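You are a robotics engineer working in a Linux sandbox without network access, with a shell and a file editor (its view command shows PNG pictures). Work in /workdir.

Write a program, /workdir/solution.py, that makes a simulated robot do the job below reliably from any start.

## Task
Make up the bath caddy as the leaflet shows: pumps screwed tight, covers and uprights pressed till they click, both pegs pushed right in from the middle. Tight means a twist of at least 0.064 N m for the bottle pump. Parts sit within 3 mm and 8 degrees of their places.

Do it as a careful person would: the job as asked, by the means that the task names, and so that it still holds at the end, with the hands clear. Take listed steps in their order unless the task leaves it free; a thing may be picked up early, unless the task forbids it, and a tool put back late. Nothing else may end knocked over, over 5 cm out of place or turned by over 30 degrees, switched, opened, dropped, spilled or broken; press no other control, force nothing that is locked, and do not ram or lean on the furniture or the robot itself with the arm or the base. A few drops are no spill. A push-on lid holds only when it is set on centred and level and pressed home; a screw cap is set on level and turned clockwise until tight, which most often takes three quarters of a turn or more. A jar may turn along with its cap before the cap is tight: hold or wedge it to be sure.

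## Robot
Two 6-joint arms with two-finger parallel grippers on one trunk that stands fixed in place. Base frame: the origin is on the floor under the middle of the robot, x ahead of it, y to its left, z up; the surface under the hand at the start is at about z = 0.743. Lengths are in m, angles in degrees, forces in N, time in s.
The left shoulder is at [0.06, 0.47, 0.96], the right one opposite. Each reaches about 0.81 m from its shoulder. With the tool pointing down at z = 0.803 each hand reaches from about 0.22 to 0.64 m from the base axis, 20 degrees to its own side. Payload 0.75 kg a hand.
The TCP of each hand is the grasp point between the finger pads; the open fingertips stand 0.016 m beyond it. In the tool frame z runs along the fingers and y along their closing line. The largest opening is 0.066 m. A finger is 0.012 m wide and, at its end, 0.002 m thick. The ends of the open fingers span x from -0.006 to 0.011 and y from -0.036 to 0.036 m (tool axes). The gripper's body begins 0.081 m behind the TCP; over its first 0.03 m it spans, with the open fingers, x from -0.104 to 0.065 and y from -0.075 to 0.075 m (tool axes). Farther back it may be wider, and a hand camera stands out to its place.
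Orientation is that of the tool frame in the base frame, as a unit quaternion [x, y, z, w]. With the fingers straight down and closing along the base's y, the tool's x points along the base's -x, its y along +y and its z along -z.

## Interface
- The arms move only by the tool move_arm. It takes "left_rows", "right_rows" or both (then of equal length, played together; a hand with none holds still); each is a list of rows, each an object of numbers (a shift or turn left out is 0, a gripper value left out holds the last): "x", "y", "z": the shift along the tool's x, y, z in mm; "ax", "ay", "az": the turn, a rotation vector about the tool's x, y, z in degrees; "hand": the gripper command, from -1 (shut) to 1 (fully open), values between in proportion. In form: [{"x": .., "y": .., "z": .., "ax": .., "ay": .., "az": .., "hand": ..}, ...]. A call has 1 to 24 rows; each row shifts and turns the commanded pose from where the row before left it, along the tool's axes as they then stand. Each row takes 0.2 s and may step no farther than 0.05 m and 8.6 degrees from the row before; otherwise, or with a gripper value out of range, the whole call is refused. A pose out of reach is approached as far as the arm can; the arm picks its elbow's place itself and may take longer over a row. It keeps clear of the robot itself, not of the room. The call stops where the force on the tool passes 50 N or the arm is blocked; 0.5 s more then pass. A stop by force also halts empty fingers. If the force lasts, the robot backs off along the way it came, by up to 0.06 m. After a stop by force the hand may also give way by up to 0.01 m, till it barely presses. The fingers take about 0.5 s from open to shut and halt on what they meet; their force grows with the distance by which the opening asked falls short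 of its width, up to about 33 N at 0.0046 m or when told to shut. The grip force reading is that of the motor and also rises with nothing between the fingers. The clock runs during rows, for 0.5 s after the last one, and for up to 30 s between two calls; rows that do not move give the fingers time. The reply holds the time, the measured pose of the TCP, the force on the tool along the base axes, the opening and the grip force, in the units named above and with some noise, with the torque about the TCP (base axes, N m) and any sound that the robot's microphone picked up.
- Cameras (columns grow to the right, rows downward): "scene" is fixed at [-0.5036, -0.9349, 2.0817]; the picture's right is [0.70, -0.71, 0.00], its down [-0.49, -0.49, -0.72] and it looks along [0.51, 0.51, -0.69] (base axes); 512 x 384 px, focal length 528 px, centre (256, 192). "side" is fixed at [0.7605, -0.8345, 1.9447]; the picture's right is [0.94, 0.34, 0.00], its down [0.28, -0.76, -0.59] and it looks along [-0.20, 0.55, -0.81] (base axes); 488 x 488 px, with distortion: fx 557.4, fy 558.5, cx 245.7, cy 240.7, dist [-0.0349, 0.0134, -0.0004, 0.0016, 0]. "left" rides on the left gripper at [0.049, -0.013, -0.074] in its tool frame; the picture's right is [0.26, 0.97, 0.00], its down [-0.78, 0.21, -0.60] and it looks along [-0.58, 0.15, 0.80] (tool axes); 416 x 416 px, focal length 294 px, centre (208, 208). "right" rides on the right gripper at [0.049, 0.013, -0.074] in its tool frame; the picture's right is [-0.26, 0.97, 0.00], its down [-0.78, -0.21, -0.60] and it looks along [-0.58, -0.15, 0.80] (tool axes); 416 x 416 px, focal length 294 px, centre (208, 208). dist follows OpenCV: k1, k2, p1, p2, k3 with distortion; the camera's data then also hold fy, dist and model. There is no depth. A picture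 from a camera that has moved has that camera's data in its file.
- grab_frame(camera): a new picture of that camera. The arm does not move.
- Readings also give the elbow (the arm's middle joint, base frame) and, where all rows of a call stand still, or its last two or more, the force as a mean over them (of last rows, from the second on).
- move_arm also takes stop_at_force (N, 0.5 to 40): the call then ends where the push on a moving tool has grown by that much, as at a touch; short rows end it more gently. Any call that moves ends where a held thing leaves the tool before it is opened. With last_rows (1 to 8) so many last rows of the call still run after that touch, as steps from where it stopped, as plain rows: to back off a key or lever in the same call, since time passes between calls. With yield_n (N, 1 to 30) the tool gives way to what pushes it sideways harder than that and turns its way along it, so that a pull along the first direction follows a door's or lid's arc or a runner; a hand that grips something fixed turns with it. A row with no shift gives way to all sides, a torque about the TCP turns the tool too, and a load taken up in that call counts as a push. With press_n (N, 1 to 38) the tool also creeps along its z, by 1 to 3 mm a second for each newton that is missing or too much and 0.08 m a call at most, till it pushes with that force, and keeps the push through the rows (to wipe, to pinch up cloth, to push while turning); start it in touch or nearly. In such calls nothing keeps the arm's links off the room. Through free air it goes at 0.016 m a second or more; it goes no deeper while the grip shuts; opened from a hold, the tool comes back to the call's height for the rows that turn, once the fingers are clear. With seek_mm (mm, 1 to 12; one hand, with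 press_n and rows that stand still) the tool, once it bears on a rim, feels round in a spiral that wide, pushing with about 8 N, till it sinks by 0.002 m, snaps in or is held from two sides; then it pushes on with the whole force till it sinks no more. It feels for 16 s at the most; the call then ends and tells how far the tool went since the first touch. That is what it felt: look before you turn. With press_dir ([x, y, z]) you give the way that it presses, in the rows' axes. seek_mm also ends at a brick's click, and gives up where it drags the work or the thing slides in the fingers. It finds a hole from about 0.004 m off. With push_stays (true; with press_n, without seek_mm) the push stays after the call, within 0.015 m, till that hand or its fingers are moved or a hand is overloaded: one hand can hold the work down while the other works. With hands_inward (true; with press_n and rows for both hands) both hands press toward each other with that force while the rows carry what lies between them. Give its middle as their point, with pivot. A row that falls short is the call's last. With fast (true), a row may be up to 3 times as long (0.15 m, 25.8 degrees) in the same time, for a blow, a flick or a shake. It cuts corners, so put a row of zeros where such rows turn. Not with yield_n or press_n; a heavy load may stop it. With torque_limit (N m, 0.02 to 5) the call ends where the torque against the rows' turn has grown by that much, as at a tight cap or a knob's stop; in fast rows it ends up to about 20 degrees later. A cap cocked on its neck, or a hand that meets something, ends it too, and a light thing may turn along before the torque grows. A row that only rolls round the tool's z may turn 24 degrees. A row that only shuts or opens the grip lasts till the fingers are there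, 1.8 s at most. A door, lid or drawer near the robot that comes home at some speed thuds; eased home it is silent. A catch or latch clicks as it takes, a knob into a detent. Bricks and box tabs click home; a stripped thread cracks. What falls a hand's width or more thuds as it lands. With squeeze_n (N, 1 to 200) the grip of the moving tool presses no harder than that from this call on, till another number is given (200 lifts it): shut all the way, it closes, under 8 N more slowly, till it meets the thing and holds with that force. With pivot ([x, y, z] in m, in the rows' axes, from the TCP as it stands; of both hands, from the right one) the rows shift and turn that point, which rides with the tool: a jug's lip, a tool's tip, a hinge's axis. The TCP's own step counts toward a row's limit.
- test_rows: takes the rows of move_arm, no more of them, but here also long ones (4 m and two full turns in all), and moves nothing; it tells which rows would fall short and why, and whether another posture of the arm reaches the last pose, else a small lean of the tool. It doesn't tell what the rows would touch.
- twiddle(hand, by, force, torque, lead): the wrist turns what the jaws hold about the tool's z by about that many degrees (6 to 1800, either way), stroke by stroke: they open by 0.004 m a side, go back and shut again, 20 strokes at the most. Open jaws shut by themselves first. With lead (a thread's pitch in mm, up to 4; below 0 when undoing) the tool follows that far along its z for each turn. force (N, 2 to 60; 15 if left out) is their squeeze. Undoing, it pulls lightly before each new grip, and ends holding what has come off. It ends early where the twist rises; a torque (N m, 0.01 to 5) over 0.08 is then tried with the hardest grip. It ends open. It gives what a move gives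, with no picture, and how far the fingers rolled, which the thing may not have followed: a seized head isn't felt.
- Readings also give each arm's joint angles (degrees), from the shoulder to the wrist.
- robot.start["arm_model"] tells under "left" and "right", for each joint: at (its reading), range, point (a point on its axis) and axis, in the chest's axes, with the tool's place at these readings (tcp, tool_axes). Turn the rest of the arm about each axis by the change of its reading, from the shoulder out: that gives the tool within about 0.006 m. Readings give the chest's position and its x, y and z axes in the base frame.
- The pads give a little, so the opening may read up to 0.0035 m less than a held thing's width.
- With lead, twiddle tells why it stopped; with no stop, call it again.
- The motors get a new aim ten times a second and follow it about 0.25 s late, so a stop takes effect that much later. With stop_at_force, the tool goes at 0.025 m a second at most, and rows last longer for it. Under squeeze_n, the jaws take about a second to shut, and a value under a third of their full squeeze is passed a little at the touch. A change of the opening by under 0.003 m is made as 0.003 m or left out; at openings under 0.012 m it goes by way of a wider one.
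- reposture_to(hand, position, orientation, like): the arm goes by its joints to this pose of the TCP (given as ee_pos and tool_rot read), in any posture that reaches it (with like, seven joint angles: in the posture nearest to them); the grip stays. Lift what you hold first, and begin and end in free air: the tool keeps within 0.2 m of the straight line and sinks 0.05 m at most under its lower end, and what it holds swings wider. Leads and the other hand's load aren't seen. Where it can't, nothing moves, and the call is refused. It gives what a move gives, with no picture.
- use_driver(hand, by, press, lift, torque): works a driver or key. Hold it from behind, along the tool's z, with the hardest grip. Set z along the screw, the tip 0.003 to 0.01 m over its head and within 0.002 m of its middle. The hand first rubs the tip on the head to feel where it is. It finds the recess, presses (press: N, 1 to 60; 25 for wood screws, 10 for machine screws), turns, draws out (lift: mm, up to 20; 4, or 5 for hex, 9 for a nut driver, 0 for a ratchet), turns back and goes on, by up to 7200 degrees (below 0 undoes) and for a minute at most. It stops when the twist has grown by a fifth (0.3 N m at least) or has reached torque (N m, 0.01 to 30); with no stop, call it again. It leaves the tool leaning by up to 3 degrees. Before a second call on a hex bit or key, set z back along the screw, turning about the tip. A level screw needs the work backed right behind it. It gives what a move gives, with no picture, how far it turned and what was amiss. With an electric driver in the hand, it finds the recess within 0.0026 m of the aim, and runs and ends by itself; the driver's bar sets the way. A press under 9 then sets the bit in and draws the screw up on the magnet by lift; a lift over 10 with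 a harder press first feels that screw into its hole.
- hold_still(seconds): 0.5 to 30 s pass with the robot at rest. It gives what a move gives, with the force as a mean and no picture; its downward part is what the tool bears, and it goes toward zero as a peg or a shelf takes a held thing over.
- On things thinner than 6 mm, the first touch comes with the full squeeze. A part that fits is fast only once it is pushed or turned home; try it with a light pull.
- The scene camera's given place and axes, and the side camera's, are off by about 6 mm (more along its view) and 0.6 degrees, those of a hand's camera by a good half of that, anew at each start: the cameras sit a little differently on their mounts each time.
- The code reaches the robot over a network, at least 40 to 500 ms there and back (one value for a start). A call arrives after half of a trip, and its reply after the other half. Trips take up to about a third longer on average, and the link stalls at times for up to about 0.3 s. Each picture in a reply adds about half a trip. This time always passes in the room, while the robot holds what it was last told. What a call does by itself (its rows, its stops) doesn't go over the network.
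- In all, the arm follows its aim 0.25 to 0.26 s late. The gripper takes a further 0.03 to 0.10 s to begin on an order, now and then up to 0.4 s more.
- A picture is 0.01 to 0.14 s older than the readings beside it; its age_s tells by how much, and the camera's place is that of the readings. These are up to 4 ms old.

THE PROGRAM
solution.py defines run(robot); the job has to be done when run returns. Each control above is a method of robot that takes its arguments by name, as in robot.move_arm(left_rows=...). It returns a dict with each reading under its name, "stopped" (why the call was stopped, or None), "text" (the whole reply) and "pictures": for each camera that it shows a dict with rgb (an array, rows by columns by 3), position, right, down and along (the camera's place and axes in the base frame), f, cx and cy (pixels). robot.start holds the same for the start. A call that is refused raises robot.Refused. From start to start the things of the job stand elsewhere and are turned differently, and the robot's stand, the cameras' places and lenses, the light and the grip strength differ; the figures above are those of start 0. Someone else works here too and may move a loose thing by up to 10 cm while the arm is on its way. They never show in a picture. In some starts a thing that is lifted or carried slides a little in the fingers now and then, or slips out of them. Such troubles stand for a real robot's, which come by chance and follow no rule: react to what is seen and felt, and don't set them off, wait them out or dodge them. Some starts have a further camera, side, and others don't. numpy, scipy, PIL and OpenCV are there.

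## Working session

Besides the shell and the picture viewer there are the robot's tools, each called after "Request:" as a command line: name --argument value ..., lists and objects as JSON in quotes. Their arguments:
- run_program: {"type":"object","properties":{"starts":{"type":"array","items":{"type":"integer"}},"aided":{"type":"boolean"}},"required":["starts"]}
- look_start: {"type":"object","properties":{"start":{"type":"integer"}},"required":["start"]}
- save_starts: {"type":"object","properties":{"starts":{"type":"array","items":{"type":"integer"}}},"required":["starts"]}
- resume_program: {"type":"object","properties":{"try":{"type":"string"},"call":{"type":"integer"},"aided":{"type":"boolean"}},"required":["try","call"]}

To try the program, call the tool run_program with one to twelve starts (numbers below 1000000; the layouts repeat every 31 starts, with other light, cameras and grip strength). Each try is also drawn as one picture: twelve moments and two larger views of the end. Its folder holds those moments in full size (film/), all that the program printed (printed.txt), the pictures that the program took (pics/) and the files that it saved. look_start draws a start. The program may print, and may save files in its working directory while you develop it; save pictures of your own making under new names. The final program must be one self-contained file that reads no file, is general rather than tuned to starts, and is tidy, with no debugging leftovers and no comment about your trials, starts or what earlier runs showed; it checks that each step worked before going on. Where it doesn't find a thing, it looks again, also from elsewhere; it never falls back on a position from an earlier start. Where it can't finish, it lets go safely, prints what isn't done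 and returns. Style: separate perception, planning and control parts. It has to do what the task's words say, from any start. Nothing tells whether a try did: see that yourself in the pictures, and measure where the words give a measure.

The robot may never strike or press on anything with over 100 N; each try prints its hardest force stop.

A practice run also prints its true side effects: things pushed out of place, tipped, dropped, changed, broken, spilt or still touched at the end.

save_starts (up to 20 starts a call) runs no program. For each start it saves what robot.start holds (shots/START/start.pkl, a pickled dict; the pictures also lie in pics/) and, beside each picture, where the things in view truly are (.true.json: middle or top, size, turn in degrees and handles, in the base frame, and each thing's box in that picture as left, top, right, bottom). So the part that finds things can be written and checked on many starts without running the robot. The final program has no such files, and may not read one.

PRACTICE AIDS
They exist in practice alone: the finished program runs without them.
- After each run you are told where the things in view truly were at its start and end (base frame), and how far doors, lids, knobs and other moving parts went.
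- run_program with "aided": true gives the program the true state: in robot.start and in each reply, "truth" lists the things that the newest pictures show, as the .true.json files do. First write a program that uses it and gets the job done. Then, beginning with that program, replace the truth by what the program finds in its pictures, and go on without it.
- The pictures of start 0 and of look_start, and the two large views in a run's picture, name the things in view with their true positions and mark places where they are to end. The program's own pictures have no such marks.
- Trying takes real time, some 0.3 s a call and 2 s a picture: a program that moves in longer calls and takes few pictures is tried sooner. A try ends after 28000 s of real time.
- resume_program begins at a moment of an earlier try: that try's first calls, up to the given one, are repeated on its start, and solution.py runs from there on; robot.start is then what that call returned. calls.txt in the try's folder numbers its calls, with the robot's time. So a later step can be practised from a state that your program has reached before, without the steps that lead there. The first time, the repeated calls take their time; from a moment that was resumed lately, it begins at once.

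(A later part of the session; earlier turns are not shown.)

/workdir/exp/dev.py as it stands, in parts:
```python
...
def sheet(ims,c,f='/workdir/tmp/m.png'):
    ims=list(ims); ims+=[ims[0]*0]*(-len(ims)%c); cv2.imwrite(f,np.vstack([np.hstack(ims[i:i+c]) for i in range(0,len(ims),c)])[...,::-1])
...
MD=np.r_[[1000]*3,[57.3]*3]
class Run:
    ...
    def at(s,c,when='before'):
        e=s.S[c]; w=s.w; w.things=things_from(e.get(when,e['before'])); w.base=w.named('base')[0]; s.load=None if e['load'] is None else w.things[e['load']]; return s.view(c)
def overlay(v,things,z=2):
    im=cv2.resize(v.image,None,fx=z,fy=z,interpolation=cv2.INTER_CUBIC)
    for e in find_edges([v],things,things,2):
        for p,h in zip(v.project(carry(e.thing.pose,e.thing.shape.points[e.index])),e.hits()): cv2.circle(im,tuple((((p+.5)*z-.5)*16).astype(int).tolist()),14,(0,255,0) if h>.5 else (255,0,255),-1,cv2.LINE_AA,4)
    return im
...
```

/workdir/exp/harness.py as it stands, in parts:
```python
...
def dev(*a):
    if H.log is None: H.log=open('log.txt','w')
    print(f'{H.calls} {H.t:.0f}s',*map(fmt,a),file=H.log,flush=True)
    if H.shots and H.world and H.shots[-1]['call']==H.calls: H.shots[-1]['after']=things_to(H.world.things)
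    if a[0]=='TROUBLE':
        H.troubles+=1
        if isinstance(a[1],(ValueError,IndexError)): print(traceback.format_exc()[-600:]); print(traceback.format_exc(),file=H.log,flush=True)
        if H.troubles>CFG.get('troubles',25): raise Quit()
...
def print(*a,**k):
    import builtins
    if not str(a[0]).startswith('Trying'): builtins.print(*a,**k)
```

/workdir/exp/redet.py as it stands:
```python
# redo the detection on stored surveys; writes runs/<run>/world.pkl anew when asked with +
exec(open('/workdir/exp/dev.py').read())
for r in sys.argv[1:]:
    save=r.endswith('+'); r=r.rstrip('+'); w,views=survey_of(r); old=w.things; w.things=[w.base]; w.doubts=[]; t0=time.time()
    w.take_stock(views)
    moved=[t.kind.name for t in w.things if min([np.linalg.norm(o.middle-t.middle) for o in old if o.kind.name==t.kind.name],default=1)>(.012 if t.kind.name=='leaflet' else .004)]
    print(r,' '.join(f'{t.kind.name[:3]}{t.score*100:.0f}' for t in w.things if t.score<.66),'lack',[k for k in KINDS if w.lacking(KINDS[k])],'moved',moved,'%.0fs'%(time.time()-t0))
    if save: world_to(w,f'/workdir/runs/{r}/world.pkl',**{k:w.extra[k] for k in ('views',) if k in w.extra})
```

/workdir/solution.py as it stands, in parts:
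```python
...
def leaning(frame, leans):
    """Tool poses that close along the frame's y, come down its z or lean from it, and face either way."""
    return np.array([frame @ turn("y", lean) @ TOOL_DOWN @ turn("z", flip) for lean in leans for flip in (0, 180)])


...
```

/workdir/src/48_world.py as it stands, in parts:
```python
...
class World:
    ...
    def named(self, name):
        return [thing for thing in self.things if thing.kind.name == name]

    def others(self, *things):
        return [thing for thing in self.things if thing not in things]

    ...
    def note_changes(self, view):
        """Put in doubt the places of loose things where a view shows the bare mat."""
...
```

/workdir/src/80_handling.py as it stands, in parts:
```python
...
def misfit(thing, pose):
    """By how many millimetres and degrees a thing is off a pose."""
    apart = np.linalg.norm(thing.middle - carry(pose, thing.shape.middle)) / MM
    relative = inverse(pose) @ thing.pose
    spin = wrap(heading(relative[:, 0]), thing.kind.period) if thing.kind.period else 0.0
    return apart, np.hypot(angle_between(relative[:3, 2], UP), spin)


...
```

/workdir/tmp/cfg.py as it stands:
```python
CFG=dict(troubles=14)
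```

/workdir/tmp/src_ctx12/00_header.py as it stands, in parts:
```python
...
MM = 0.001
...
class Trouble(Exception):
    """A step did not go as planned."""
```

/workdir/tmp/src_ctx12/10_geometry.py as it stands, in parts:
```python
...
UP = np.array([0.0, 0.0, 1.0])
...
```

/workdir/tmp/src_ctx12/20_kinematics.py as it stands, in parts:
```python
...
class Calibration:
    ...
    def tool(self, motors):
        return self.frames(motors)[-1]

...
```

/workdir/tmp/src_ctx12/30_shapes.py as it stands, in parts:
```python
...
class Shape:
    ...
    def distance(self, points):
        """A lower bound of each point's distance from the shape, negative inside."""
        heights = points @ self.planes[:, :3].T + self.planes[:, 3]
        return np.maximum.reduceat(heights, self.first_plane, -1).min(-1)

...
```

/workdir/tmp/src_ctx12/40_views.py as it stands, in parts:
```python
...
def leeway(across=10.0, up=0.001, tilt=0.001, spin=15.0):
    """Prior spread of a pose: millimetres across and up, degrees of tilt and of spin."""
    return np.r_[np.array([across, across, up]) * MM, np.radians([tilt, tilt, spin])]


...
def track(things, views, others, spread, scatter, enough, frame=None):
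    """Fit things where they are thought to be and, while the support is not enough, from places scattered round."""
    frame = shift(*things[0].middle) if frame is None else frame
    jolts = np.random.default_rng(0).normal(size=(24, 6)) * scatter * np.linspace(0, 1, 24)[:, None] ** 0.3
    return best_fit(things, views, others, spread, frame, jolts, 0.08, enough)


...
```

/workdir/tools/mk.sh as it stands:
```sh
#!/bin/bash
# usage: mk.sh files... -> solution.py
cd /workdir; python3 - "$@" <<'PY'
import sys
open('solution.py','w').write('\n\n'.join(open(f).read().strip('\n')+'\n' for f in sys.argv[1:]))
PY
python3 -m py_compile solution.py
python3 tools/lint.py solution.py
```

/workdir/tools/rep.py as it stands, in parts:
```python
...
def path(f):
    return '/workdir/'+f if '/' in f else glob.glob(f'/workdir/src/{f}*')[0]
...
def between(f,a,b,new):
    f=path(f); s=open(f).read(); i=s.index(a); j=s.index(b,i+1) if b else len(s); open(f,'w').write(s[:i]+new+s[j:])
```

```bash
cd /workdir && export OMP_NUM_THREADS=1 && cat > exp/s112b.py <<'E'
exec(open('/workdir/exp/dev.py').read())
import re
out=[]
for d in sorted(glob.glob('runs/04[0-9]_start*')+glob.glob('runs/03[6-9]_start*')):
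    r=os.path.basename(d)
    try: R=Run(r)
    except Exception as e: continue
    for l in open(d+'/log.txt'):
        m=re.match(r'(\d+) \S+ sight (.*?) (\d\.\d\d)',l)
        if m and int(m.group(1)) in R.S and R.S[int(m.group(1))]['motors'][2]<42:
            c=int(m.group(1)); v=R.at(c); w=R.w; tool=w.calibration[v.hand].tool(v.motors)
            t=min(w.named(m.group(2)),key=lambda t:t.distance(tool[None,:3,3]-0.05*UP)[0]); m0=t.middle
            s=track([t],[v],w.others(t),leeway(6,6,1,3),leeway(7,7,spin=2),0.75)
            out.append((v.motors[2],f'{r} {c} {m.group(2)} {m.group(3)}->{s:.2f} {((t.middle-m0)/MM).round(1)} q {v.motors.round()} op {v.opening*1000:.0f} flex {w.calibration[v.hand].errors[43:47]}'))
for o in sorted(out): print(o[1])
E
python exp/s112b.py
```

```text
046_start161 980 upright 0.95->0.95 [ 0.5  0.2 -0.8] q [ 5. 70. 22. -0. 61.  1.] op 4 flex [ 0.02  0.37 -0.17  0.03]
047_start91 173 token 0.85->0.84 [-0.8 -0.   0.5] q [  7.  65.  23.  -3.  92. -85.] op 32 flex [-0.01 -0.15 -0.07 -0.06]
047_start112 880 upright 0.39->0.76 [ 17.1  -2.6 -14.9] q [ 4. 69. 23.  1. 75.  1.] op 5 flex [-0.07 -0.11  0.1   0.09]
043_start99 983 upright 0.85->0.85 [ 0.2 -0.   0.1] q [ 9. 70. 23. -1. 59.  1.] op 5 flex [-0.09 -0.03 -0.05 -0.26]
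043_start110 1111 upright 0.91->0.91 [ 1.1 -0.8 -0.4] q [10. 70. 23.  1. 68. -3.] op 6 flex [-0.07  0.51  0.08 -0.18]
046_start161 1003 upright 0.93->0.93 [ 0.1 -0.2 -0.6] q [-0. 69. 23. -0. 61.  1.] op 6 flex [ 0.02  0.37 -0.17  0.03]
047_start112 836 upright 0.54->0.47 [ 3.1 -2.1 -2.5] q [ 1. 70. 25.  1. 56.  1.] op 4 flex [-0.07 -0.11  0.1   0.09]
043_start99 1006 upright 0.80->0.78 [-0.6  0.3  0.5] q [ 8. 70. 25. -0. 53.  1.] op 5 flex [-0.09 -0.03 -0.05 -0.26]
047_start112 838 upright 0.38->0.32 [-0.9 -1.4 -0.3] q [ 3. 69. 25.  1. 60.  1.] op 4 flex [-0.07 -0.11  0.1   0.09]
043_start110 1084 upright 0.93->0.94 [-0.9  8.6 -0.3] q [16. 70. 26.  1. 54. -3.] op 6 flex [-0.07  0.51  0.08 -0.18]
046_start38 182 upright 0.76->0.75 [ 5.2  3.1 -1. ] q [34. 68. 26. -2. 53.  1.] op 5 flex [ 0.13  0.62  0.33 -0.13]
044_start85 1028 upright 0.90->0.92 [-0.2  0.   0.7] q [27. 68. 27.  1. 77.  1.] op 4 flex [-0.05 -0.03 -0.06  0.01]
044_start46 1044 upright 0.92->0.92 [ 0.1 -1.3 -0.7] q [19. 69. 27.  5. 58.  5.] op 4 flex [-0.04 -0.18 -0.33 -0.46]
042_start39 937 upright 0.75->0.73 [-0.3  0.1 -0.4] q [16. 67. 27.  1. 80. -2.] op 6 flex [-0.05 -0.01  0.    0.09]
046_start45 929 upright 0.90->0.86 [-1.9  1.3  0.8] q [28. 69. 27.  0. 57.  0.] op 5 flex [-0.04  0.45 -0.13 -0.22]
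047_start112 861 upright 0.41->0.62 [ 14.2   1.2 -14.4] q [ 2. 67. 27.  1. 67.  1.] op 6 flex [-0.07 -0.11  0.1   0.09]
043_start110 1086 upright 0.92->0.92 [-0.8 -0.1  0.6] q [21. 70. 27.  1. 50. -3.] op 6 flex [-0.07  0.51  0.08 -0.18]
046_start38 203 upright 0.83->0.88 [ 7.5 -2.5 -3.8] q [34. 68. 27. -2. 52.  0.] op 6 flex [ 0.13  0.62  0.33 -0.13]
043_start99 1029 upright 0.88->0.88 [ 1.8 -0.7 -2.2] q [-8. 70. 27. -1. 46.  1.] op 6 flex [-0.09 -0.03 -0.05 -0.26]
040_start48 584 pump 0.87->0.88 [ 1.6  0.8 -0.8] q [  -7.   67.   27.  -12.   98. -101.] op 10 flex [-0.   -0.1   0.1   0.01]
047_start70 1007 upright 0.89->0.89 [ 0.1 -0.3 -0.8] q [17. 68. 28.  1. 73. -2.] op 6 flex [-0.05 -0.36 -0.09  0.16]
043_start110 1155 upright 0.89->0.90 [ 0.9 -0.3  0.1] q [19. 70. 28.  1. 50. -3.] op 6 flex [-0.07  0.51  0.08 -0.18]
043_start110 1133 upright 0.81->0.82 [ 1.2 -0.7 -0.2] q [22. 70. 28.  1. 49. -3.] op 4 flex [-0.07  0.51  0.08 -0.18]
047_start112 840 upright 0.41->0.61 [ 16.8   3.9 -14.7] q [ 2. 67. 28.  2. 66.  1.] op 4 flex [-0.07 -0.11  0.1   0.09]
045_start141 925 upright 0.91->0.94 [ 1.2  0.  -0.8] q [23. 69. 28.  1. 51. -3.] op 5 flex [-0.08  0.6   0.   -0.04]
045_start141 949 upright 0.89->0.91 [-1.8  3.6 -0.5] q [10. 67. 28.  1. 69. -3.] op 5 flex [-0.08  0.6   0.   -0.04]
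046_start95 627 pump 0.92->0.92 [ 0.   0.6 -0.3] q [  -9.   68.   28.  -19.  107. -105.] op 33 flex [-0.04  0.09  0.06 -0.08]
044_start85 958 upright 0.88->0.88 [ 0.4 -0.1 -0.2] q [30. 67. 29.  1. 71.  1.] op 6 flex [-0.05 -0.03 -0.06  0.01]
046_start38 159 upright 0.79->0.82 [ 0.7  1.5 -0.3] q [44. 66. 29. -2. 69.  0.] op 5 flex [ 0.13  0.62  0.33 -0.13]
047_start112 863 upright 0.30->0.29 [-2.  -1.5  3.5] q [ 4. 67. 29.  1. 60.  1.] op 6 flex [-0.07 -0.11  0.1   0.09]
044_start46 1019 upright 0.89->0.93 [ 1.7 -1.5 -3.1] q [ 7. 66. 29.  5. 82.  5.] op 5 flex [-0.04 -0.18 -0.33 -0.46]
044_start85 1005 upright 0.88->0.91 [0.8 0.2 0.8] q [31. 67. 29.  1. 68.  1.] op 4 flex [-0.05 -0.03 -0.06  0.01]
046_start35 916 upright 0.91->0.94 [ 0.6 -0.8  0. ] q [13. 66. 29.  1. 71. -4.] op 5 flex [-0.14  0.08 -0.    0.09]
043_start110 1060 upright 0.93->0.93 [ 0.7 -0.7  0.4] q [27. 69. 29.  1. 46. -3.] op 5 flex [-0.07  0.51  0.08 -0.18]
046_start52 861 upright 0.96->0.96 [ 0.2 -0.7 -0.5] q [13. 66. 30.  2. 68.  1.] op 5 flex [0.06 0.   0.03 0.03]
040_start5 882 upright 0.86->0.90 [0.5 1.  0.7] q [ 18.  55.  30.  29.  76. 128.] op 58 flex [-0.09 -0.16 -0.05 -0.06]
044_start85 1051 upright 0.92->0.95 [-0.2 -0.4  0.1] q [31. 67. 30.  1. 67.  1.] op 6 flex [-0.05 -0.03 -0.06  0.01]
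042_start40 304 yellow bottle 0.82->0.85 [-0.6 -0.   0.4] q [-35.  62.  30.   4.  57.  -8.] op 66 flex [ 0.06  0.56 -0.04 -0.15]
036_start28 237 pink bottle 0.87->0.91 [ 1.4 -0.2  4.4] q [ -13.   61.   30.  -11.   77. -150.] op 58 flex [-0.01 -0.57 -0.03  0.15]
047_start112 842 upright 0.31->0.32 [-2.3 -1.7  4.1] q [ 4. 67. 30.  1. 58.  1.] op 4 flex [-0.07 -0.11  0.1   0.09]
043_start110 270 orange soap 0.77->0.88 [ 7.4 -2.5 -3.8] q [ -29.   64.   30.  -10.   59. -162.] op 66 flex [-0.03 -0.   -0.06 -0.04]
044_start85 982 upright 0.87->0.90 [ 0.3 -0.2  0. ] q [30. 66. 30.  2. 69.  1.] op 4 flex [-0.05 -0.03 -0.06  0.01]
042_start79 1166 upright 0.80->0.76 [-0.1 -0.  -0.4] q [35. 66. 30.  1. 67. -3.] op 6 flex [-0.08  0.27  0.06 -0.14]
047_start70 984 upright 0.91->0.91 [ 0.6  0.  -0.3] q [20. 66. 30.  1. 71. -2.] op 4 flex [-0.05 -0.36 -0.09  0.16]
042_start39 960 upright 0.70->0.70 [-0.  -0.  -0.4] q [23. 66. 30.  1. 71. -1.] op 6 flex [-0.05 -0.01  0.    0.09]
044_start85 1076 upright 0.90->0.94 [ 0.2 -0.4  0. ] q [31. 67. 30.  1. 66.  1.] op 5 flex [-0.05 -0.03 -0.06  0.01]
044_start85 1172 upright 0.88->0.91 [-0.2 -0.2  0.3] q [33. 67. 31.  1. 62.  1.] op 6 flex [-0.05 -0.03 -0.06  0.01]
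042_start79 1045 upright 0.82->0.79 [ 1.2  0.3 -0.1] q [36. 66. 31.  1. 66. -3.] op 6 flex [-0.08  0.27  0.06 -0.14]
042_start79 1070 upright 0.82->0.82 [-1.  -0.3  0.4] q [36. 67. 31.  1. 65. -3.] op 5 flex [-0.08  0.27  0.06 -0.14]
042_start79 1094 upright 0.82->0.82 [0.3 0.1 0.2] q [35. 66. 31.  1. 65. -3.] op 6 flex [-0.08  0.27  0.06 -0.14]
044_start85 1196 upright 0.90->0.92 [ 0.2 -0.   0.2] q [33. 66. 31.  2. 61.  1.] op 4 flex [-0.05 -0.03 -0.06  0.01]
037_start54 463 yellow bottle 0.85->0.89 [-0.2 -0.4  1.2] q [  -7.   62.   31.   -9.   76. -136.] op 65 flex [-0.21 -0.17 -0.04  0.03]
044_start85 934 upright 0.89->0.90 [ 0.1 -0.3 -0.2] q [29. 66. 31.  1. 69.  1.] op 4 flex [-0.05 -0.03 -0.06  0.01]
040_start5 435 pump 0.91->0.93 [-0.  -0.   1.3] q [  54.   60.   31.  -12.   44. -155.] op 50 flex [-0.09 -0.16 -0.05 -0.06]
042_start79 1168 upright 0.80->0.80 [0.1 0.  0.3] q [36. 67. 31.  1. 65. -3.] op 6 flex [-0.08  0.27  0.06 -0.14]
042_start79 1068 upright 0.84->0.84 [0.4 0.1 0.3] q [36. 66. 31.  1. 65. -3.] op 5 flex [-0.08  0.27  0.06 -0.14]
042_start79 1123 upright 0.86->0.83 [-0.5 -0.1 -0.1] q [36. 66. 31.  1. 64. -3.] op 4 flex [-0.08  0.27  0.06 -0.14]
046_start161 341 green bottle 0.91->0.91 [ 0.7  0.2 -0.3] q [-22.  62.  31.   8.  41. 166.] op 42 flex [ 0.08 -0.2   0.09 -0.1 ]
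042_start79 997 upright 0.82->0.82 [0.5 0.1 0.1] q [36. 66. 31.  1. 65. -3.] op 6 flex [-0.08  0.27  0.06 -0.14]
042_start79 1140 upright 0.82->0.82 [-0.2 -0.1 -0.3] q [35. 66. 31.  1. 65. -3.] op 4 flex [-0.08  0.27  0.06 -0.14]
044_start85 1099 upright 0.89->0.94 [ 0.4 -0.5 -0.1] q [33. 67. 31.  1. 59.  1.] op 5 flex [-0.05 -0.03 -0.06  0.01]
044_start85 1122 upright 0.92->0.96 [ 0.4 -0.3  0.1] q [33. 67. 31.  1. 60.  1.] op 5 flex [-0.05 -0.03 -0.06  0.01]
044_start85 300 yellow bottle 0.85->0.87 [-0.1  0.1  0.9] q [  -7.   62.   31.   -9.   75. -137.] op 65 flex [-0.01  0.18  0.07  0.28]
040_start9 362 yellow bottle 0.84->0.86 [ 0.5 -0.1  0.1] q [-35.  61.  31.   4.  56.  -9.] op 66 flex [0.1  0.41 0.17 0.07]
047_start53 320 yellow bottle 0.92->0.93 [-0.1 -0.4  0.9] q [-15.  60.  31. -11.  88. -94.] op 64 flex [ 0.03 -0.12 -0.08  0.07]
042_start79 1164 upright 0.83->0.83 [0.1 0.  0.9] q [36. 66. 31.  1. 64. -3.] op 6 flex [-0.08  0.27  0.06 -0.14]
042_start79 1120 upright 0.84->0.81 [0.5 0.1 0.6] q [36. 66. 31.  1. 65. -3.] op 4 flex [-0.08  0.27  0.06 -0.14]
042_start79 1021 upright 0.82->0.82 [0.9 0.2 0.1] q [36. 66. 32.  1. 65. -3.] op 5 flex [-0.08  0.27  0.06 -0.14]
044_start85 1147 upright 0.88->0.91 [ 0.  -0.3  0.2] q [33. 66. 32.  1. 60.  1.] op 6 flex [-0.05 -0.03 -0.06  0.01]
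046_start52 934 upright 0.92->0.92 [-0.3 -0.6  0.3] q [  6.  64.  32.   2.  85. -67.] op 56 flex [0.06 0.   0.03 0.03]
042_start39 914 upright 0.80->0.79 [-0.1 -0.  -0.4] q [24. 66. 32.  1. 62. -1.] op 5 flex [-0.05 -0.01  0.    0.09]
046_start38 136 upright 0.93->0.93 [ 1.1  0.8 -0.4] q [38. 64. 33. -2. 65. -0.] op 4 flex [ 0.13  0.62  0.33 -0.13]
046_start45 881 upright 0.90->0.90 [ 0.6 -0.2 -0.2] q [-39.  68.  33.  -4.  39.  -0.] op 5 flex [ 0.01 -0.03  0.06 -0.11]
040_start10 118 base 0.95->0.95 [ 0.8 -0.2 -0.1] q [-50.  63.  33.  15.  75. 124.] op 66 flex [ 0.02 -0.07 -0.08 -0.08]
046_start45 834 upright 0.89->0.89 [ 0.6 -0.5 -0. ] q [-39.  68.  33.  -4.  38.   0.] op 4 flex [ 0.01 -0.03  0.06 -0.11]
036_start23 288 yellow bottle 0.88->0.89 [0.6 0.  1.7] q [  -7.   61.   33.   -9.   75. -136.] op 65 flex [ 0.01  0.06  0.02 -0.01]
046_start52 247 pink bottle 0.93->0.93 [ 0.2 -0.   1.8] q [  -4.   62.   33.  -12.   55. -161.] op 63 flex [-0.04 -0.02 -0.03  0.14]
047_start91 961 upright 0.54->0.63 [ 1.4  2.8 -1.5] q [ -0.  58.  33.  55.  63. -72.] op 57 flex [-0.01 -0.15 -0.07 -0.06]
043_start64 844 upright 0.87->0.86 [ 0.1 -0.4 -0.3] q [ 16.  48.  34. -16.  98. -90.] op 41 flex [-0.03 -0.21 -0.02 -0.  ]
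044_start46 721 pump 0.86->0.87 [0.8 0.  0.3] q [-27.  63.  34. -16.  82. -85.] op 19 flex [ 0.08 -0.04  0.03  0.19]
038_start4 1026 upright 0.92->0.92 [ 0.9  0.  -0.6] q [ 9. 63. 34.  2. 74. -4.] op 5 flex [-0.13  0.41 -0.13 -0.24]
047_start59 578 pump 0.91->0.91 [-0.5 -0.4 -0.8] q [-20.  61.  34.  -6.  90. 116.] op 32 flex [ 0.05 -0.39  0.15  0.46]
038_start7 159 upright 0.89->0.90 [0.6 0.5 0. ] q [43. 63. 35. -2. 67.  0.] op 4 flex [ 0.06 -0.67  0.36  0.12]
037_start49 485 pump 0.84->0.81 [ 0.6 -0.4 -0.9] q [-43.  49.  36.  -5.  94.   9.] op 52 flex [-0.19 -0.04 -0.09 -0.17]
040_start8 1173 upright 0.86->0.83 [-0.7  0.3 -0.5] q [ 7. 64. 36.  1. 64. -2.] op 4 flex [ 0.05  0.08 -0.04  0.06]
038_start7 136 upright 0.91->0.91 [0.9 0.2 0.2] q [33. 63. 36. -2. 63.  0.] op 4 flex [ 0.06 -0.67  0.36  0.12]
047_start59 404 yellow bottle 0.39->0.40 [-0.3  1.4 -1.5] q [-10.  58.  36.   4.  75. 146.] op 66 flex [ 0.05 -0.39  0.15  0.46]
038_start4 1004 upright 0.86->0.87 [ 0.2  0.2 -0.6] q [27. 63. 36.  1. 73. -4.] op 5 flex [-0.13  0.41 -0.13 -0.24]
046_start35 977 upright 0.08->0.26 [-18.    5.9   1.8] q [  7.  63.  36.   1.  81. -80.] op 44 flex [-0.14  0.08 -0.    0.09]
040_start8 1149 upright 0.79->0.79 [-0.2  0.6 -1. ] q [23. 65. 36.  1. 56. -2.] op 6 flex [ 0.05  0.08 -0.04  0.06]
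044_start65 326 yellow bottle 0.86->0.85 [ 1.8 -2.2  0.8] q [-14.  61.  36.  -8.  50.  13.] op 66 flex [ 0.03  0.45 -0.05 -0.88]
040_start8 1125 upright 0.86->0.87 [-0.6  0.5 -1.1] q [28. 64. 36.  1. 60. -2.] op 5 flex [ 0.05  0.08 -0.04  0.06]
038_start7 1102 upright 0.89->0.89 [ 3.2 -2.3  0.2] q [ 6. 64. 36. -2. 51.  0.] op 5 flex [ 0.06 -0.67  0.36  0.12]
042_start79 266 pink bottle 0.80->0.89 [-0.4  0.1  0.9] q [-11.  61.  36. -24.  65.  56.] op 66 flex [-0.1   0.61 -0.1  -0.27]
042_start39 1000 upright 0.87->0.80 [-0.2 -0.3  0.5] q [43. 66. 36.  1. 46. -1.] op 5 flex [-0.05 -0.01  0.    0.09]
044_start46 281 blue bottle 0.88->0.89 [ 0.8  0.7 -0.7] q [-17.  61.  36.  17.  58. 142.] op 65 flex [ 0.08 -0.04  0.03  0.19]
045_start141 888 upright 0.87->0.87 [ 0.  -0.3 -0.4] q [ 6. 52. 37. 46. 84. 93.] op 59 flex [-0.08  0.6   0.   -0.04]
042_start79 960 upright 0.95->0.94 [-0.2 -0.1  0.1] q [ 7. 52. 37. 46. 84. 94.] op 60 flex [-0.08  0.27  0.06 -0.14]
040_start8 1080 upright 0.83->0.83 [-0.2  0.7 -1.3] q [24. 64. 37.  1. 59. -2.] op 5 flex [ 0.05  0.08 -0.04  0.06]
044_start141 271 pink bottle 0.78->0.79 [-0.3 -0.6  0.2] q [-11.  60.  37. -25.  64.  56.] op 66 flex [ 0.02 -0.01  0.08  0.2 ]
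040_start48 943 upright 0.87->0.85 [-0.2 -0.9 -0.5] q [18. 65. 37.  1. 48. -3.] op 6 flex [ 0.07 -0.08 -0.02 -0.  ]
038_start6 173 token 0.91->0.92 [-0.1  0.4  0. ] q [ 6. 58. 37. -1. 71.  5.] op 66 flex [ 0.01 -0.12  0.06  0.14]
043_start110 335 pink bottle 0.75->0.78 [-0.6 -0.3  0.3] q [-11.  60.  37. -25.  65.  57.] op 66 flex [-0.03 -0.   -0.06 -0.04]
040_start6 953 upright 0.91->0.91 [ 0.4  0.1 -0.3] q [ 9. 64. 37. -1. 47.  2.] op 5 flex [-0.07  0.27 -0.1  -0.08]
046_start95 877 upright 0.92->0.92 [-0.3  0.1  0.7] q [ 11.  62.  37.  14.  77. 107.] op 40 flex [-0.15 -0.14 -0.15 -0.21]
040_start48 511 pump 0.92->0.92 [-0.   0.2 -0.9] q [-12.  62.  37. -18.  83.  94.] op 32 flex [-0.   -0.1   0.1   0.01]
043_start64 878 upright 0.94->0.93 [ 0.8 -0.5 -0.2] q [ 12.  61.  38.  13.  77. 107.] op 41 flex [-0.03 -0.21 -0.02 -0.  ]
044_start46 256 orange soap 0.88->0.88 [ 0.2 -0.9  0. ] q [ -3.  60.  38.  15.  55. 164.] op 51 flex [-0.04 -0.18 -0.33 -0.46]
040_start48 884 upright 0.86->0.86 [-0.2  0.1 -0.1] q [ 6. 51. 38. 46. 83. 94.] op 60 flex [ 0.07 -0.08 -0.02 -0.  ]
047_start53 259 pink bottle 0.86->0.84 [ 0.2  0.3 -0.1] q [-31.  58.  38.  -1.  54.  11.] op 64 flex [ 0.03 -0.12 -0.08  0.07]
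043_start110 1004 upright 0.91->0.90 [-0.  -0.4 -0.8] q [ 6. 51. 38. 46. 84. 94.] op 60 flex [-0.07  0.51  0.08 -0.18]
040_start48 263 pink bottle 0.75->0.76 [-0.2 -0.2  0.3] q [-11.  60.  38. -25.  64.  56.] op 66 flex [-0.   -0.1   0.1   0.01]
036_start28 132 base 0.94->0.94 [-0.3  0.3  0.6] q [ 47.  60.  38.   5.  71. 137.] op 64 flex [-0.05  0.42 -0.01 -0.2 ]
040_start8 1103 upright 0.86->0.86 [ 0.6  0.2 -1.4] q [29. 65. 38.  1. 45. -2.] op 4 flex [ 0.05  0.08 -0.04  0.06]
043_start110 714 pump 0.75->0.75 [ 0.6 -0.5  2.7] q [  -9.   59.   38.   -1.   93. -101.] op 10 flex [-0.03 -0.   -0.06 -0.04]
040_start10 1018 upright 0.70->0.70 [1.3 1.  0.5] q [ 28.  49.  38.  10.  63. 161.] op 57 flex [ 0.04 -0.12 -0.09  0.12]
042_start39 1045 upright 0.94->0.94 [0.1 0.5 0.9] q [ 12.  62.  38.   9.  66. 146.] op 47 flex [-0.05 -0.01  0.    0.09]
038_start7 183 upright 0.88->0.88 [ 0.3 -0.6  0.1] q [32. 64. 38. -2. 44.  0.] op 6 flex [ 0.06 -0.67  0.36  0.12]
036_start28 585 pump 0.84->0.88 [-0.4 -0.4 -0.2] q [-11.  60.  38. -19.  98. -92.] op 19 flex [-0.01 -0.57 -0.03  0.15]
043_start99 414 pump 0.92->0.92 [ 0.8 -0.3 -0.2] q [-14.  61.  39.  14.  84.  74.] op 48 flex [-0.05 -0.43  0.14  0.2 ]
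043_start99 182 token 0.92->0.92 [-0.2  0.6  0.1] q [ 6. 57. 39. -2. 69.  4.] op 66 flex [-0.09 -0.03 -0.05 -0.26]
036_start24 248 blue bottle 0.75->0.76 [-0.1  0.2  1. ] q [-24.  58.  39.  29.  68. 120.] op 59 flex [-0.14  0.59  0.02 -0.25]
036_start23 401 pump 0.90->0.90 [-0.1  0.3 -0.1] q [  2.  61.  39.   2.  81. 108.] op 49 flex [ 0.01  0.06  0.02 -0.01]
042_start68 172 token 0.84->0.84 [-0.4 -0.1  0.2] q [ 6. 57. 39. -1. 69.  4.] op 66 flex [-0.12 -0.42 -0.06  0.27]
047_start91 289 orange soap 0.93->0.93 [-0.2 -0.3 -0.7] q [  34.   63.   39.  -18.   34. -153.] op 66 flex [-0.01 -0.15 -0.07 -0.06]
037_start37 173 token 0.78->0.84 [-0.1  0.2 -0.3] q [ 6. 57. 39. -2. 69.  4.] op 66 flex [-0.03 -0.35 -0.13  0.29]
040_start6 172 token 0.89->0.89 [-0.2  0.3 -0.2] q [ 6. 57. 39. -1. 69.  4.] op 66 flex [-0.07  0.27 -0.1  -0.08]
046_start45 998 upright 0.92->0.92 [0.9 0.3 0.7] q [ 36.  60.  40.   0.  83. -59.] op 40 flex [-0.04  0.45 -0.13 -0.22]
046_start161 172 token 0.86->0.86 [-0.3  0.7 -0.1] q [ 6. 56. 40. -2. 69.  4.] op 66 flex [ 0.02  0.37 -0.17  0.03]
047_start112 695 cover 0.89->0.91 [-1.4 -0.7 -0.7] q [  69.   58.   40.   -6.   69. -151.] op 64 flex [-0.07 -0.11  0.1   0.09]
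037_start30 650 pink bottle 0.89->0.91 [ 0.  -0.3  1.7] q [-35.  60.  40.  24.  42. 143.] op 41 flex [ 0.02 -0.43 -0.12 -0.15]
043_start60 206 orange soap 0.93->0.93 [-0.  -0.3 -0.9] q [  35.   63.   40.  -19.   34. -152.] op 66 flex [ 0.04 -0.09 -0.24 -0.29]
044_start85 1279 upright 0.87->0.94 [-0.1 -0.5  0.4] q [ 25.  63.  40.  27.  60. 117.] op 45 flex [-0.05 -0.03 -0.06  0.01]
042_start81 804 cover 0.70->0.76 [-3.5  0.4 -1.3] q [ 60.  61.  40.  27.  61. -60.] op 64 flex [-0.05  0.2  -0.21 -0.31]
042_start81 700 cover 0.78->0.91 [-1.5 -0.6 -1.7] q [  69.   57.   40.   -6.   69. -149.] op 63 flex [-0.05  0.2  -0.21 -0.31]
036_start28 434 pump 0.45->0.43 [ 4.7 -9.1  0.9] q [ 63.  61.  40. -25.  54.  38.] op 43 flex [-0.05  0.42 -0.01 -0.2 ]
039_start3 1024 upright 0.85->0.86 [0.3 0.  0. ] q [ 14.  61.  40.  15.  70. -68.] op 33 flex [-0.04 -0.2   0.04  0.1 ]
040_start6 999 upright 0.81->0.81 [ 2.3 -0.9 -1.5] q [-6. 63. 41. -0. 37.  1.] op 6 flex [-0.07  0.27 -0.1  -0.08]
036_start24 879 upright 0.88->0.93 [-0.1 -0.9 -0.3] q [  37.   59.   41.   -9.   63. -160.] op 60 flex [ 0.11 -0.24 -0.05 -0.83]
040_start6 976 upright 0.80->0.82 [-4.7  2.2  3.3] q [12. 64. 41. -0. 37.  1.] op 5 flex [-0.07  0.27 -0.1  -0.08]
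047_start70 1030 upright 0.92->0.92 [ 0.5 -0.7 -0.4] q [41. 61. 41. -9. 67. 40.] op 56 flex [-0.05 -0.36 -0.09  0.16]
036_start24 224 orange soap 0.77->0.77 [ 3.6 -1.6 -2.2] q [-44.  61.  41.  23.  38. -28.] op 54 flex [-0.14  0.59  0.02 -0.25]
043_start34 330 yellow bottle 0.90->0.91 [1.1 0.2 1.3] q [ -14.   59.   41.   -9.   47. -166.] op 66 flex [ 0.04  0.1  -0.07 -0.35]
044_start130 173 token 0.80->0.80 [0.2 0.4 0. ] q [ 6. 56. 41. -1. 68.  4.] op 66 flex [-0.05  0.02 -0.09 -0.22]
042_start39 983 upright 0.14->0.20 [ 0.1 -7.1 14.5] q [41. 61. 41. -9. 67. 40.] op 56 flex [-0.05 -0.01  0.    0.09]
040_start8 1196 upright 0.92->0.92 [-0.4  0.3 -0.1] q [41. 60. 41. -9. 67. 40.] op 56 flex [ 0.05  0.08 -0.04  0.06]
040_start5 337 yellow bottle 0.88->0.88 [ 1.1 -0.1  3. ] q [  47.   56.   41.    0.   67. -162.] op 66 flex [-0.09 -0.16 -0.05 -0.06]
045_start141 973 upright 0.85->0.92 [13.2  8.5  0.3] q [-1. 61. 41. 16. 74. 98.] op 60 flex [-0.08  0.6   0.   -0.04]
046_start95 304 pink bottle 0.87->0.84 [-0.9 -1.2  2.9] q [ 39.  61.  41.  12.  34. 164.] op 66 flex [-0.15 -0.14 -0.15 -0.21]
043_start110 449 pump 0.87->0.87 [ 0.2 -0.6 -0.2] q [ -23.   50.   41.   -0.   91. -115.] op 51 flex [-0.03 -0.   -0.06 -0.04]
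040_start48 921 upright 0.92->0.92 [ 0.2 -0.2 -0.2] q [27. 64. 41.  1. 35. -3.] op 4 flex [ 0.07 -0.08 -0.02 -0.  ]
036_start24 199 black soap 0.68->0.70 [ 0.8  0.1 -0.7] q [  1.  60.  42.  39.  54. 109.] op 66 flex [ 0.11 -0.24 -0.05 -0.83]
047_start53 871 upright 0.96->0.94 [ 0.3 -0.5  1.8] q [  36.   50.   42.  -37.   60. -125.] op 40 flex [-0.14 -0.33  0.12 -0.14]
037_start37 359 pump 0.91->0.91 [ 0.8 -0.4  0.6] q [ -13.   58.   42.   15.   82. -106.] op 48 flex [ 0.01  0.01 -0.01 -0.17]
036_start28 304 yellow bottle 0.91->0.89 [-0.4  0.9  2.5] q [-10.  54.  42.   3.  71. 152.] op 66 flex [-0.01 -0.57 -0.03  0.15]
038_start3 345 yellow bottle 0.92->0.94 [ 1.  -0.3  2.1] q [ -14.   59.   42.   -9.   47. -166.] op 66 flex [-0.05  0.18  0.01 -0.16]
```

```bash
cd /workdir && export OMP_NUM_THREADS=1 && cat > exp/s112c.py <<'E'
exec(open('/workdir/exp/dev.py').read())
R=Run('047_start112'); ims=[]
print(R.w.calibration['right'].errors[:42].reshape(7,6)*MD, R.w.scale)
cs=[c for c in R.S if 864<=c<=904]; print(cs)
for c in (cs[0],cs[2],cs[4],878,880,cs[-4],cs[-2],904):
    v=R.at(c,'after'); ims+=[overlay(v,R.w.things,1)]
sheet(ims,4)
E
python exp/s112c.py
```

```text
[[-0.49 -1.47  0.63 -0.07  0.12  1.15]
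 [ 0.2  -0.05  0.04  0.    0.07  0.  ]
 [-0.04 -0.05  0.    0.    0.03 -0.03]
 [-0.34 -0.05  0.02 -1.33  0.   -0.07]
 [-0.34  0.03 -0.42 -0.    0.18  0.03]
 [ 0.01  0.03  0.12 -1.22  0.   -0.05]
 [ 2.4  -0.9  -0.77  0.02  0.2   0.11]] 1.0424329618571624
[865, 867, 869, 872, 874, 876, 878, 880, 888, 890, 892, 894, 897, 899, 901, 904]
```

View /workdir/tmp/m.png

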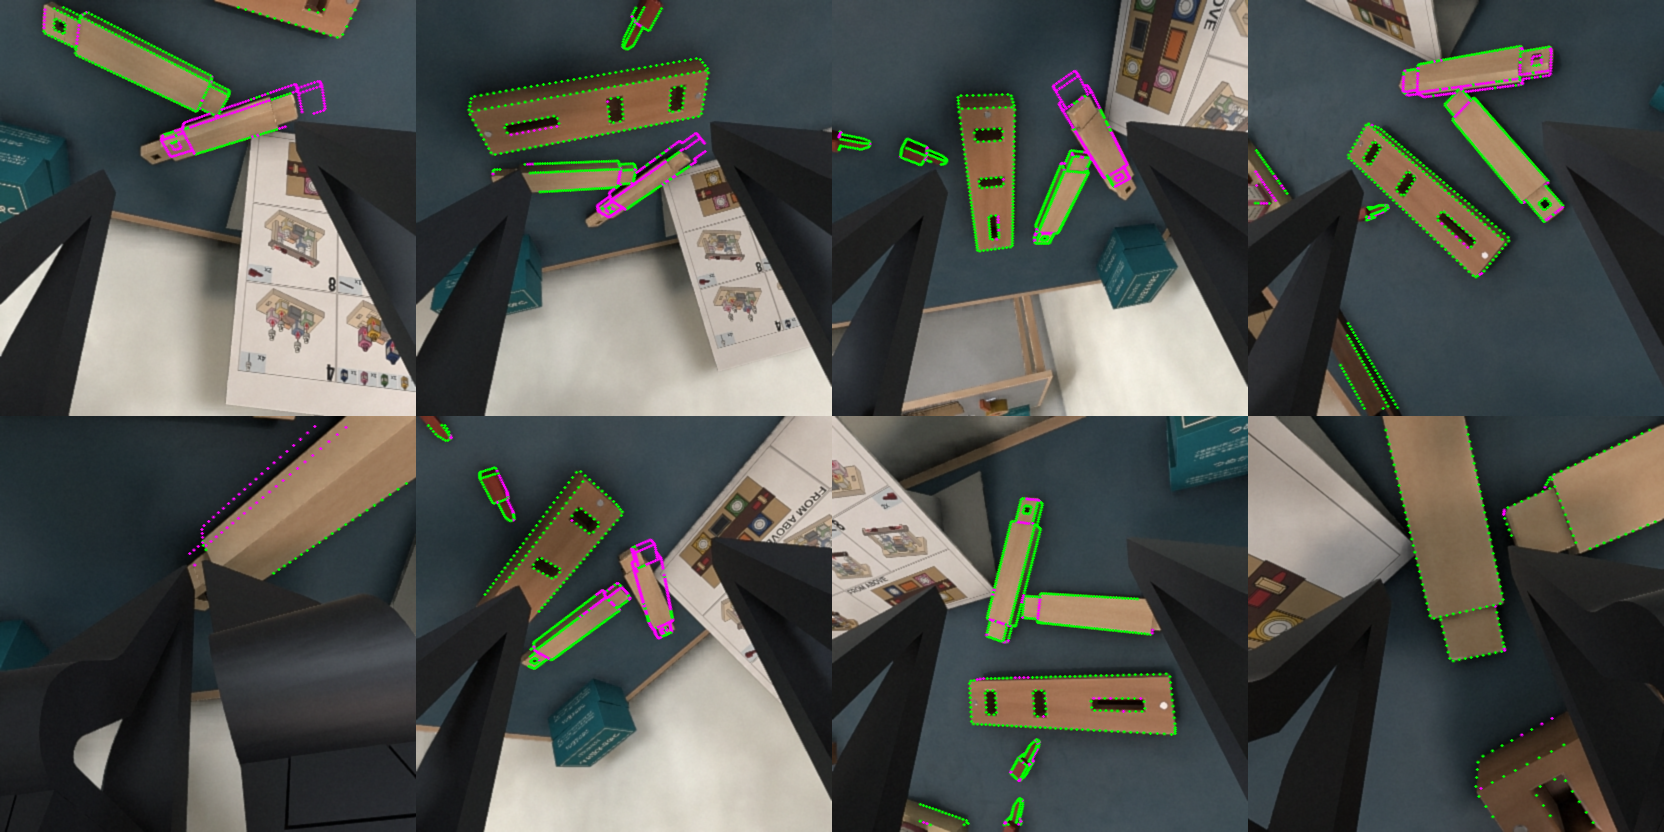

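```bash
cd /workdir && tools/lg 047_start91 262 290 | cut -c1-120 | head -14; grep -h -o "bla[0-9]*" runs/04*/log.txt runs/03[6-9]*/log.txt | grep "bla[0-9]" | sort | tr '\n' ' '
tools/ed <<'E'
between('80_','''        if support < 0.35:
            thing.pose = before''','''            raise Trouble(f"things have moved''','''        apart, turned = misfit(thing, before)
        moved = apart > 6 or turned > 9
        if support < (0.6 if moved else 0.35):
            thing.pose, moved = before, False
            world.doubt_once(thing.middle)
        world.note_changes(view)
        if world.doubts or moved:
''')
rep('48_','''    def take_stock(''','''    def doubt_once(self, spot):
        """Put a thing's spot in doubt, unless it has been found just there again after an earlier doubt."""
        if all(np.linalg.norm(spot - alarm) > 2 * MM for alarm in self.alarms):
            self.alarms.append(spot)
            self.doubts.append(spot)

    def take_stock(''','''        self.failures = Counter() ''','''        self.alarms = []                # spots at which a thing was not made out from just above it
        self.failures = Counter() ''')
E
cat exp/state.py | head -40; cat tools/dev.sh
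```

```text
264 MOVE black soap right 160 final cost 0.75 1.54 at [363.6 -194.3 761.5] tilt 30.0 q [55 39 93 -27 68 -42]
268 sight black soap 0.75 [0.8 0.2]
271 down [0.1 0 1.3 0 -0.1 -0.2] op 65.5 66.0
272 shut [0.1 0.1 1.2 0 -0.1 -0.2] op 47.8 48.2
273 lift [-1.1 -1.7 15.9 -0.6 0.4 -0.2]
276 load 0.81 [-0.3 0.1 0.4 0 -0.2 -0] op 47.8
279 load 0.84 [-0.1 -0.1 0.5 0 0.4 -0] op 47.8
279 caddy 0.92 113 [0.2 -0.4 -0.3 0 -0.1 0.1]
280 over [-0.2 -0.7 -0.4 -0.3 0 0]
281 gate 21.3 [-0.4 0 11.2 -0.2 0.1 0.1]
282 bottom [-0.4 0.1 -1.8 -0.1 0.1 -0.1]
287 caddy 0.91 139 [-0.3 -0.8 -0 -0 0.1 -0.1]
287 inspect 0.88 [1.2 1.1] [-0.1 0 -1]
287 ===== back orange soap cpu 86 real 737
bla45 bla55 bla56 bla59 bla60 bla62 bla62 bla64 bla64 bla67 bla67 bla67 bla68 bla69 bla70 bla70 bla70 bla70 bla71 bla71 bla71 bla72 bla72 bla73 bla74 bla74 bla75 bla75 bla75 bla75 bla76 bla76 bla76 bla77 bla79 bla79 bla79 bla80 bla80 bla80 bla80 bla80 bla81 bla81 bla81 bla81 bla82 bla82 bla83 bla85 bla85 bla85 bla87 bla87 import pickle
PLACES=[p for s in LEAFLET for p in s]
def things_to(ts): return [(t.kind.name,t.pose.copy(),t.kind.rests.index(t.rest) if t.rest in t.kind.rests else -1,PLACES.index(t.place) if t.place else None,t.score,None if t.kind.name in KINDS else t.shape.solids[0]) for t in ts]
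def things_from(T): return [Thing(KINDS[n],p,KINDS[n].rests[r] if r>=0 else Rest(firm=False),sc,None if s is None else PLACES[s]) if c is None else solid(n,c/MM,pose=p) for n,p,r,s,sc,c in T]
def world_to(w,path,**extra):
    pickle.dump(dict(errors={h:w.calibration[h].errors for h in HANDS},mounts={h:w.calibration[h].given_mount for h in HANDS},mat=(w.mat.pose,w.mat.shape.solids[0]),table=w.table,scale=w.scale,colours=w.colours,things=things_to(w.things),**extra),open(path,'wb'))
def world_from(path):
    W=pickle.load(open(path,'rb')); w=World(pickle.load(open('/workdir/shots/0/start.pkl','rb')))
    w.calibration={h:Calibration(h,W['mounts'][h]) for h in HANDS}
    w.scale=KINDS['base'].shape.corners[:,2].max()/.028; w.rescale(W['table']-w.table,W['scale']/w.scale)
    for h in HANDS: w.calibration[h].correct(W['errors'][h])
    w.things=things_from(W['things']); w.base=w.named('base')[0]
    w.mat=solid('mat',W['mat'][1]/MM,pose=W['mat'][0]); w.colours=W.get('colours') or pickle.load(open(path.rsplit('/',1)[0]+'/world.pkl','rb')).get('colours') or {h:(m,m+[.11,-.1,0]) for h,m in W['mat_colours'].items()}; w.extra=W
    return w
#!/bin/bash
# usage: dev.sh 'dict(resume=..., stop=[...], troubles=..)' [extra file]
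cd /workdir; echo "CFG=${1:-dict()}" > tmp/cfg.py; tools/mk.sh src/*.py exp/state.py tmp/cfg.py exp/harness.py $2
```

```bash
cd /workdir && export OMP_NUM_THREADS=1 && L=$(grep -l -E "bla(45|55|56|59|60)" runs/04*/log.txt runs/03[6-9]*/log.txt | cut -d/ -f2); echo $L; python exp/redet.py $L 2>&1 | cut -c1-200 > tmp/a.txt &
cd /workdir; sleep 8; tools/ed <<'E'
rep('40_','''        self.weight = np.clip((peaks[best] - 3) / 7, 0, 1)
''','''        plain = np.clip(profile.mean((1, 2)) / 15, 3, 7)        # dark edges are faint
        self.weight = np.clip((peaks[best] - 3) / plain, 0, 1)
''')
E
export OMP_NUM_THREADS=1; L=$(grep -l -E "bla(45|55|56|59|60)" runs/04*/log.txt runs/03[6-9]*/log.txt | cut -d/ -f2); python exp/redet.py $L 2>&1 | cut -c1-200; wait; cat tmp/a.txt
```

```text
040_start6 043_start99 036_start24 036_start25 038_start6
040_start6 lea0 bla61 lack [] moved [] 31s
043_start99 lea0 bla61 lack [] moved [] 32s
036_start24 lea0 blu66 lack [] moved [] 34s
036_start25 lea0 gre60 blu62 cov55 cov47 cov46 lack [] moved [] 35s
038_start6 lea0 bla64 lack [] moved [] 28s
040_start6 lea0 bla54 lack [] moved [] 29s
043_start99 lea0 blu66 bla58 lack [] moved [] 31s
036_start24 lea0 blu65 lack [] moved [] 34s
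036_start25 lea0 gre55 blu57 bla62 cov51 cov46 cov43 lack ['yellow bottle'] moved [] 32s
038_start6 lea0 blu64 bla56 lack [] moved [] 29s
```

```bash
cd /workdir && cat exp/mkcp.py; python exp/mkcp.py 047_start59 199; tools/dev.sh 'dict(resume="/workdir/runs/047_start59/cp199.pkl", stop=["back orange soap"], troubles=10)'; python tools/lint.py solution.py
```

```text
# mkcp.py RUN CALL [place to mark as occupied by nearest part]
import sys
exec(open('/workdir/exp/dev.py').read())
R=Run(sys.argv[1]); c=int(sys.argv[2]); R.at(c,'after'); w=R.w
last=max(int(os.path.basename(f)[2:-4]) for f in glob.glob(R.d+'/cp*.pkl') if int(os.path.basename(f)[2:-4])<=c); X=pickle.load(open(f'{R.d}/cp{last}.pkl','rb'))
for name in sys.argv[3:]:
    p=[p for p in PLACES if str(p)==name][0]; t=min(w.named(p.part),key=lambda t:np.linalg.norm(t.pose[:3,3]-w.seat(p)[:3,3])); t.place=p
world_to(w,f'{R.d}/cp{c}.pkl',finished=X['finished'],ctl=X['ctl'],calls=c)
```

Request:
resume_program --try "047_start59" --call 199

```text
start 59: the program ran to its end; ended at 422 s after 25 calls; force stops 0; side effects: none; picture: runs/048_start59/film.png
truly, at the start (base frame, m): caddy base middle [0.479, -0.004, 0.763], turned -96.0 degrees; blue refill bottle middle [0.339, 0.237, 0.794], turned -170.0 degrees; pink refill bottle middle [0.668, 0.282, 0.794], turned 137.0 degrees; green refill bottle middle [0.344, 0.358, 0.794], turned -14.0 degrees; yellow refill bottle middle [0.676, 0.369, 0.794], turned -164.0 degrees; orange wrapped soap middle [0.315, 0.003, 0.779], turned 168.0 degrees; black wrapped soap middle [0.628, -0.349, 0.779], turned 177.0 degrees; wooden bath token middle [0.576, -0.333, 0.788], turned -94.0 degrees; caddy handle middle [0.36, -0.281, 0.754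], turned 118.0 degrees; locking peg middle [0.488, -0.365, 0.757], turned 176.0 degrees; locking peg middle [0.49, -0.245, 0.757], turned 166.0 degrees; bottle pump middle [0.534, 0.525, 0.762], turned 25.0 degrees; clear pump cover middle [0.355, 0.126, 0.768], turned -110.0 degrees; bottle pump middle [0.475, 0.374, 0.762], turned 174.0 degrees; clear pump cover middle [0.46, 0.188, 0.775], turned -69.0 degrees; bottle pump middle [0.562, 0.295, 0.762], turned -20.0 degrees
truly, at the end (base frame, m): caddy base middle [0.407, -0.044, 0.763], turned -67.0 degrees; blue refill bottle middle [0.339, 0.237, 0.794], turned -170.0 degrees; pink refill bottle middle [0.668, 0.282, 0.794], turned 137.0 degrees; green refill bottle middle [0.344, 0.358, 0.794], turned -14.0 degrees; yellow refill bottle middle [0.676, 0.369, 0.794], turned -164.0 degrees; orange wrapped soap middle [0.411, 0.26, 0.779], turned 87.0 degrees; black wrapped soap middle [0.36, -0.063, 0.791], turned -67.0 degrees; wooden bath token middle [0.407, -0.043, 0.791], turned -67.0 degrees; caddy handle middle [0.36, -0.281, 0.754], turned 118.0 degrees; locking peg middle [0.488, -0.365, 0.757], turned 176.0 degrees; locking peg middle [0.49, -0.245, 0.757], turned 166.0 degrees; bottle pump middle [0.534, 0.525, 0.762], turned 25.0 degrees; clear pump cover middle [0.355, 0.126, 0.768], turned -110.0 degrees; bottle pump middle [0.475, 0.374, 0.762], turned 174.0 degrees; clear pump cover middle [0.46, 0.188, 0.775], turned -69.0 degrees; bottle pump middle [0.562, 0.295, 0.762], turned -20.0 degrees
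7, in find_lacking
    self.things += detect(self, grid, kind, self.lacking(kind), self.things, floors, hints)
                   ~~~~~~^^^^^^^^^^^^^^^^^^^^^^^^^^^^^^^^^^^^^^^^^^^^^^^^^^^^^^^^^^^^^^^^^^
  File "solution.py", line 1273, in detect
    tried += [thing for thing in (leaning(seed, grid.views, others) for seed in seeds[:4])
                                 ^^^^^^^^^^^^^^^^^^^^^^^^^^^^^^^^^^^^^^^^^^^^^^^^^^^^^^^^^
  File "solution.py", line 1273, in <genexpr>
    tried += [thing for thing in (leaning(seed, grid.views, others) for seed in seeds[:4])
                                  ~~~~~~~^^^^^^^^^^^^^^^^^^^^^^^^^^
TypeError: leaning() takes 2 positional arguments but 3 were given

done 1 of 20; troubles 1 cpu 9
```

```bash
cd /workdir && tools/ed <<'E'
rep('44_','def leaning(thing, views, others):','def propped(thing, views, others):','(leaning(seed,','(propped(seed,')
E
cat src/*.py | grep -o -E "^(def|class) \w+|^[A-Z_]+ =" | sort | uniq -d; tools/dev.sh 'dict(resume="/workdir/runs/047_start59/cp199.pkl", stop=["back orange soap"], troubles=10)'; python tools/lint.py solution.py
```

```text
(no output)
```

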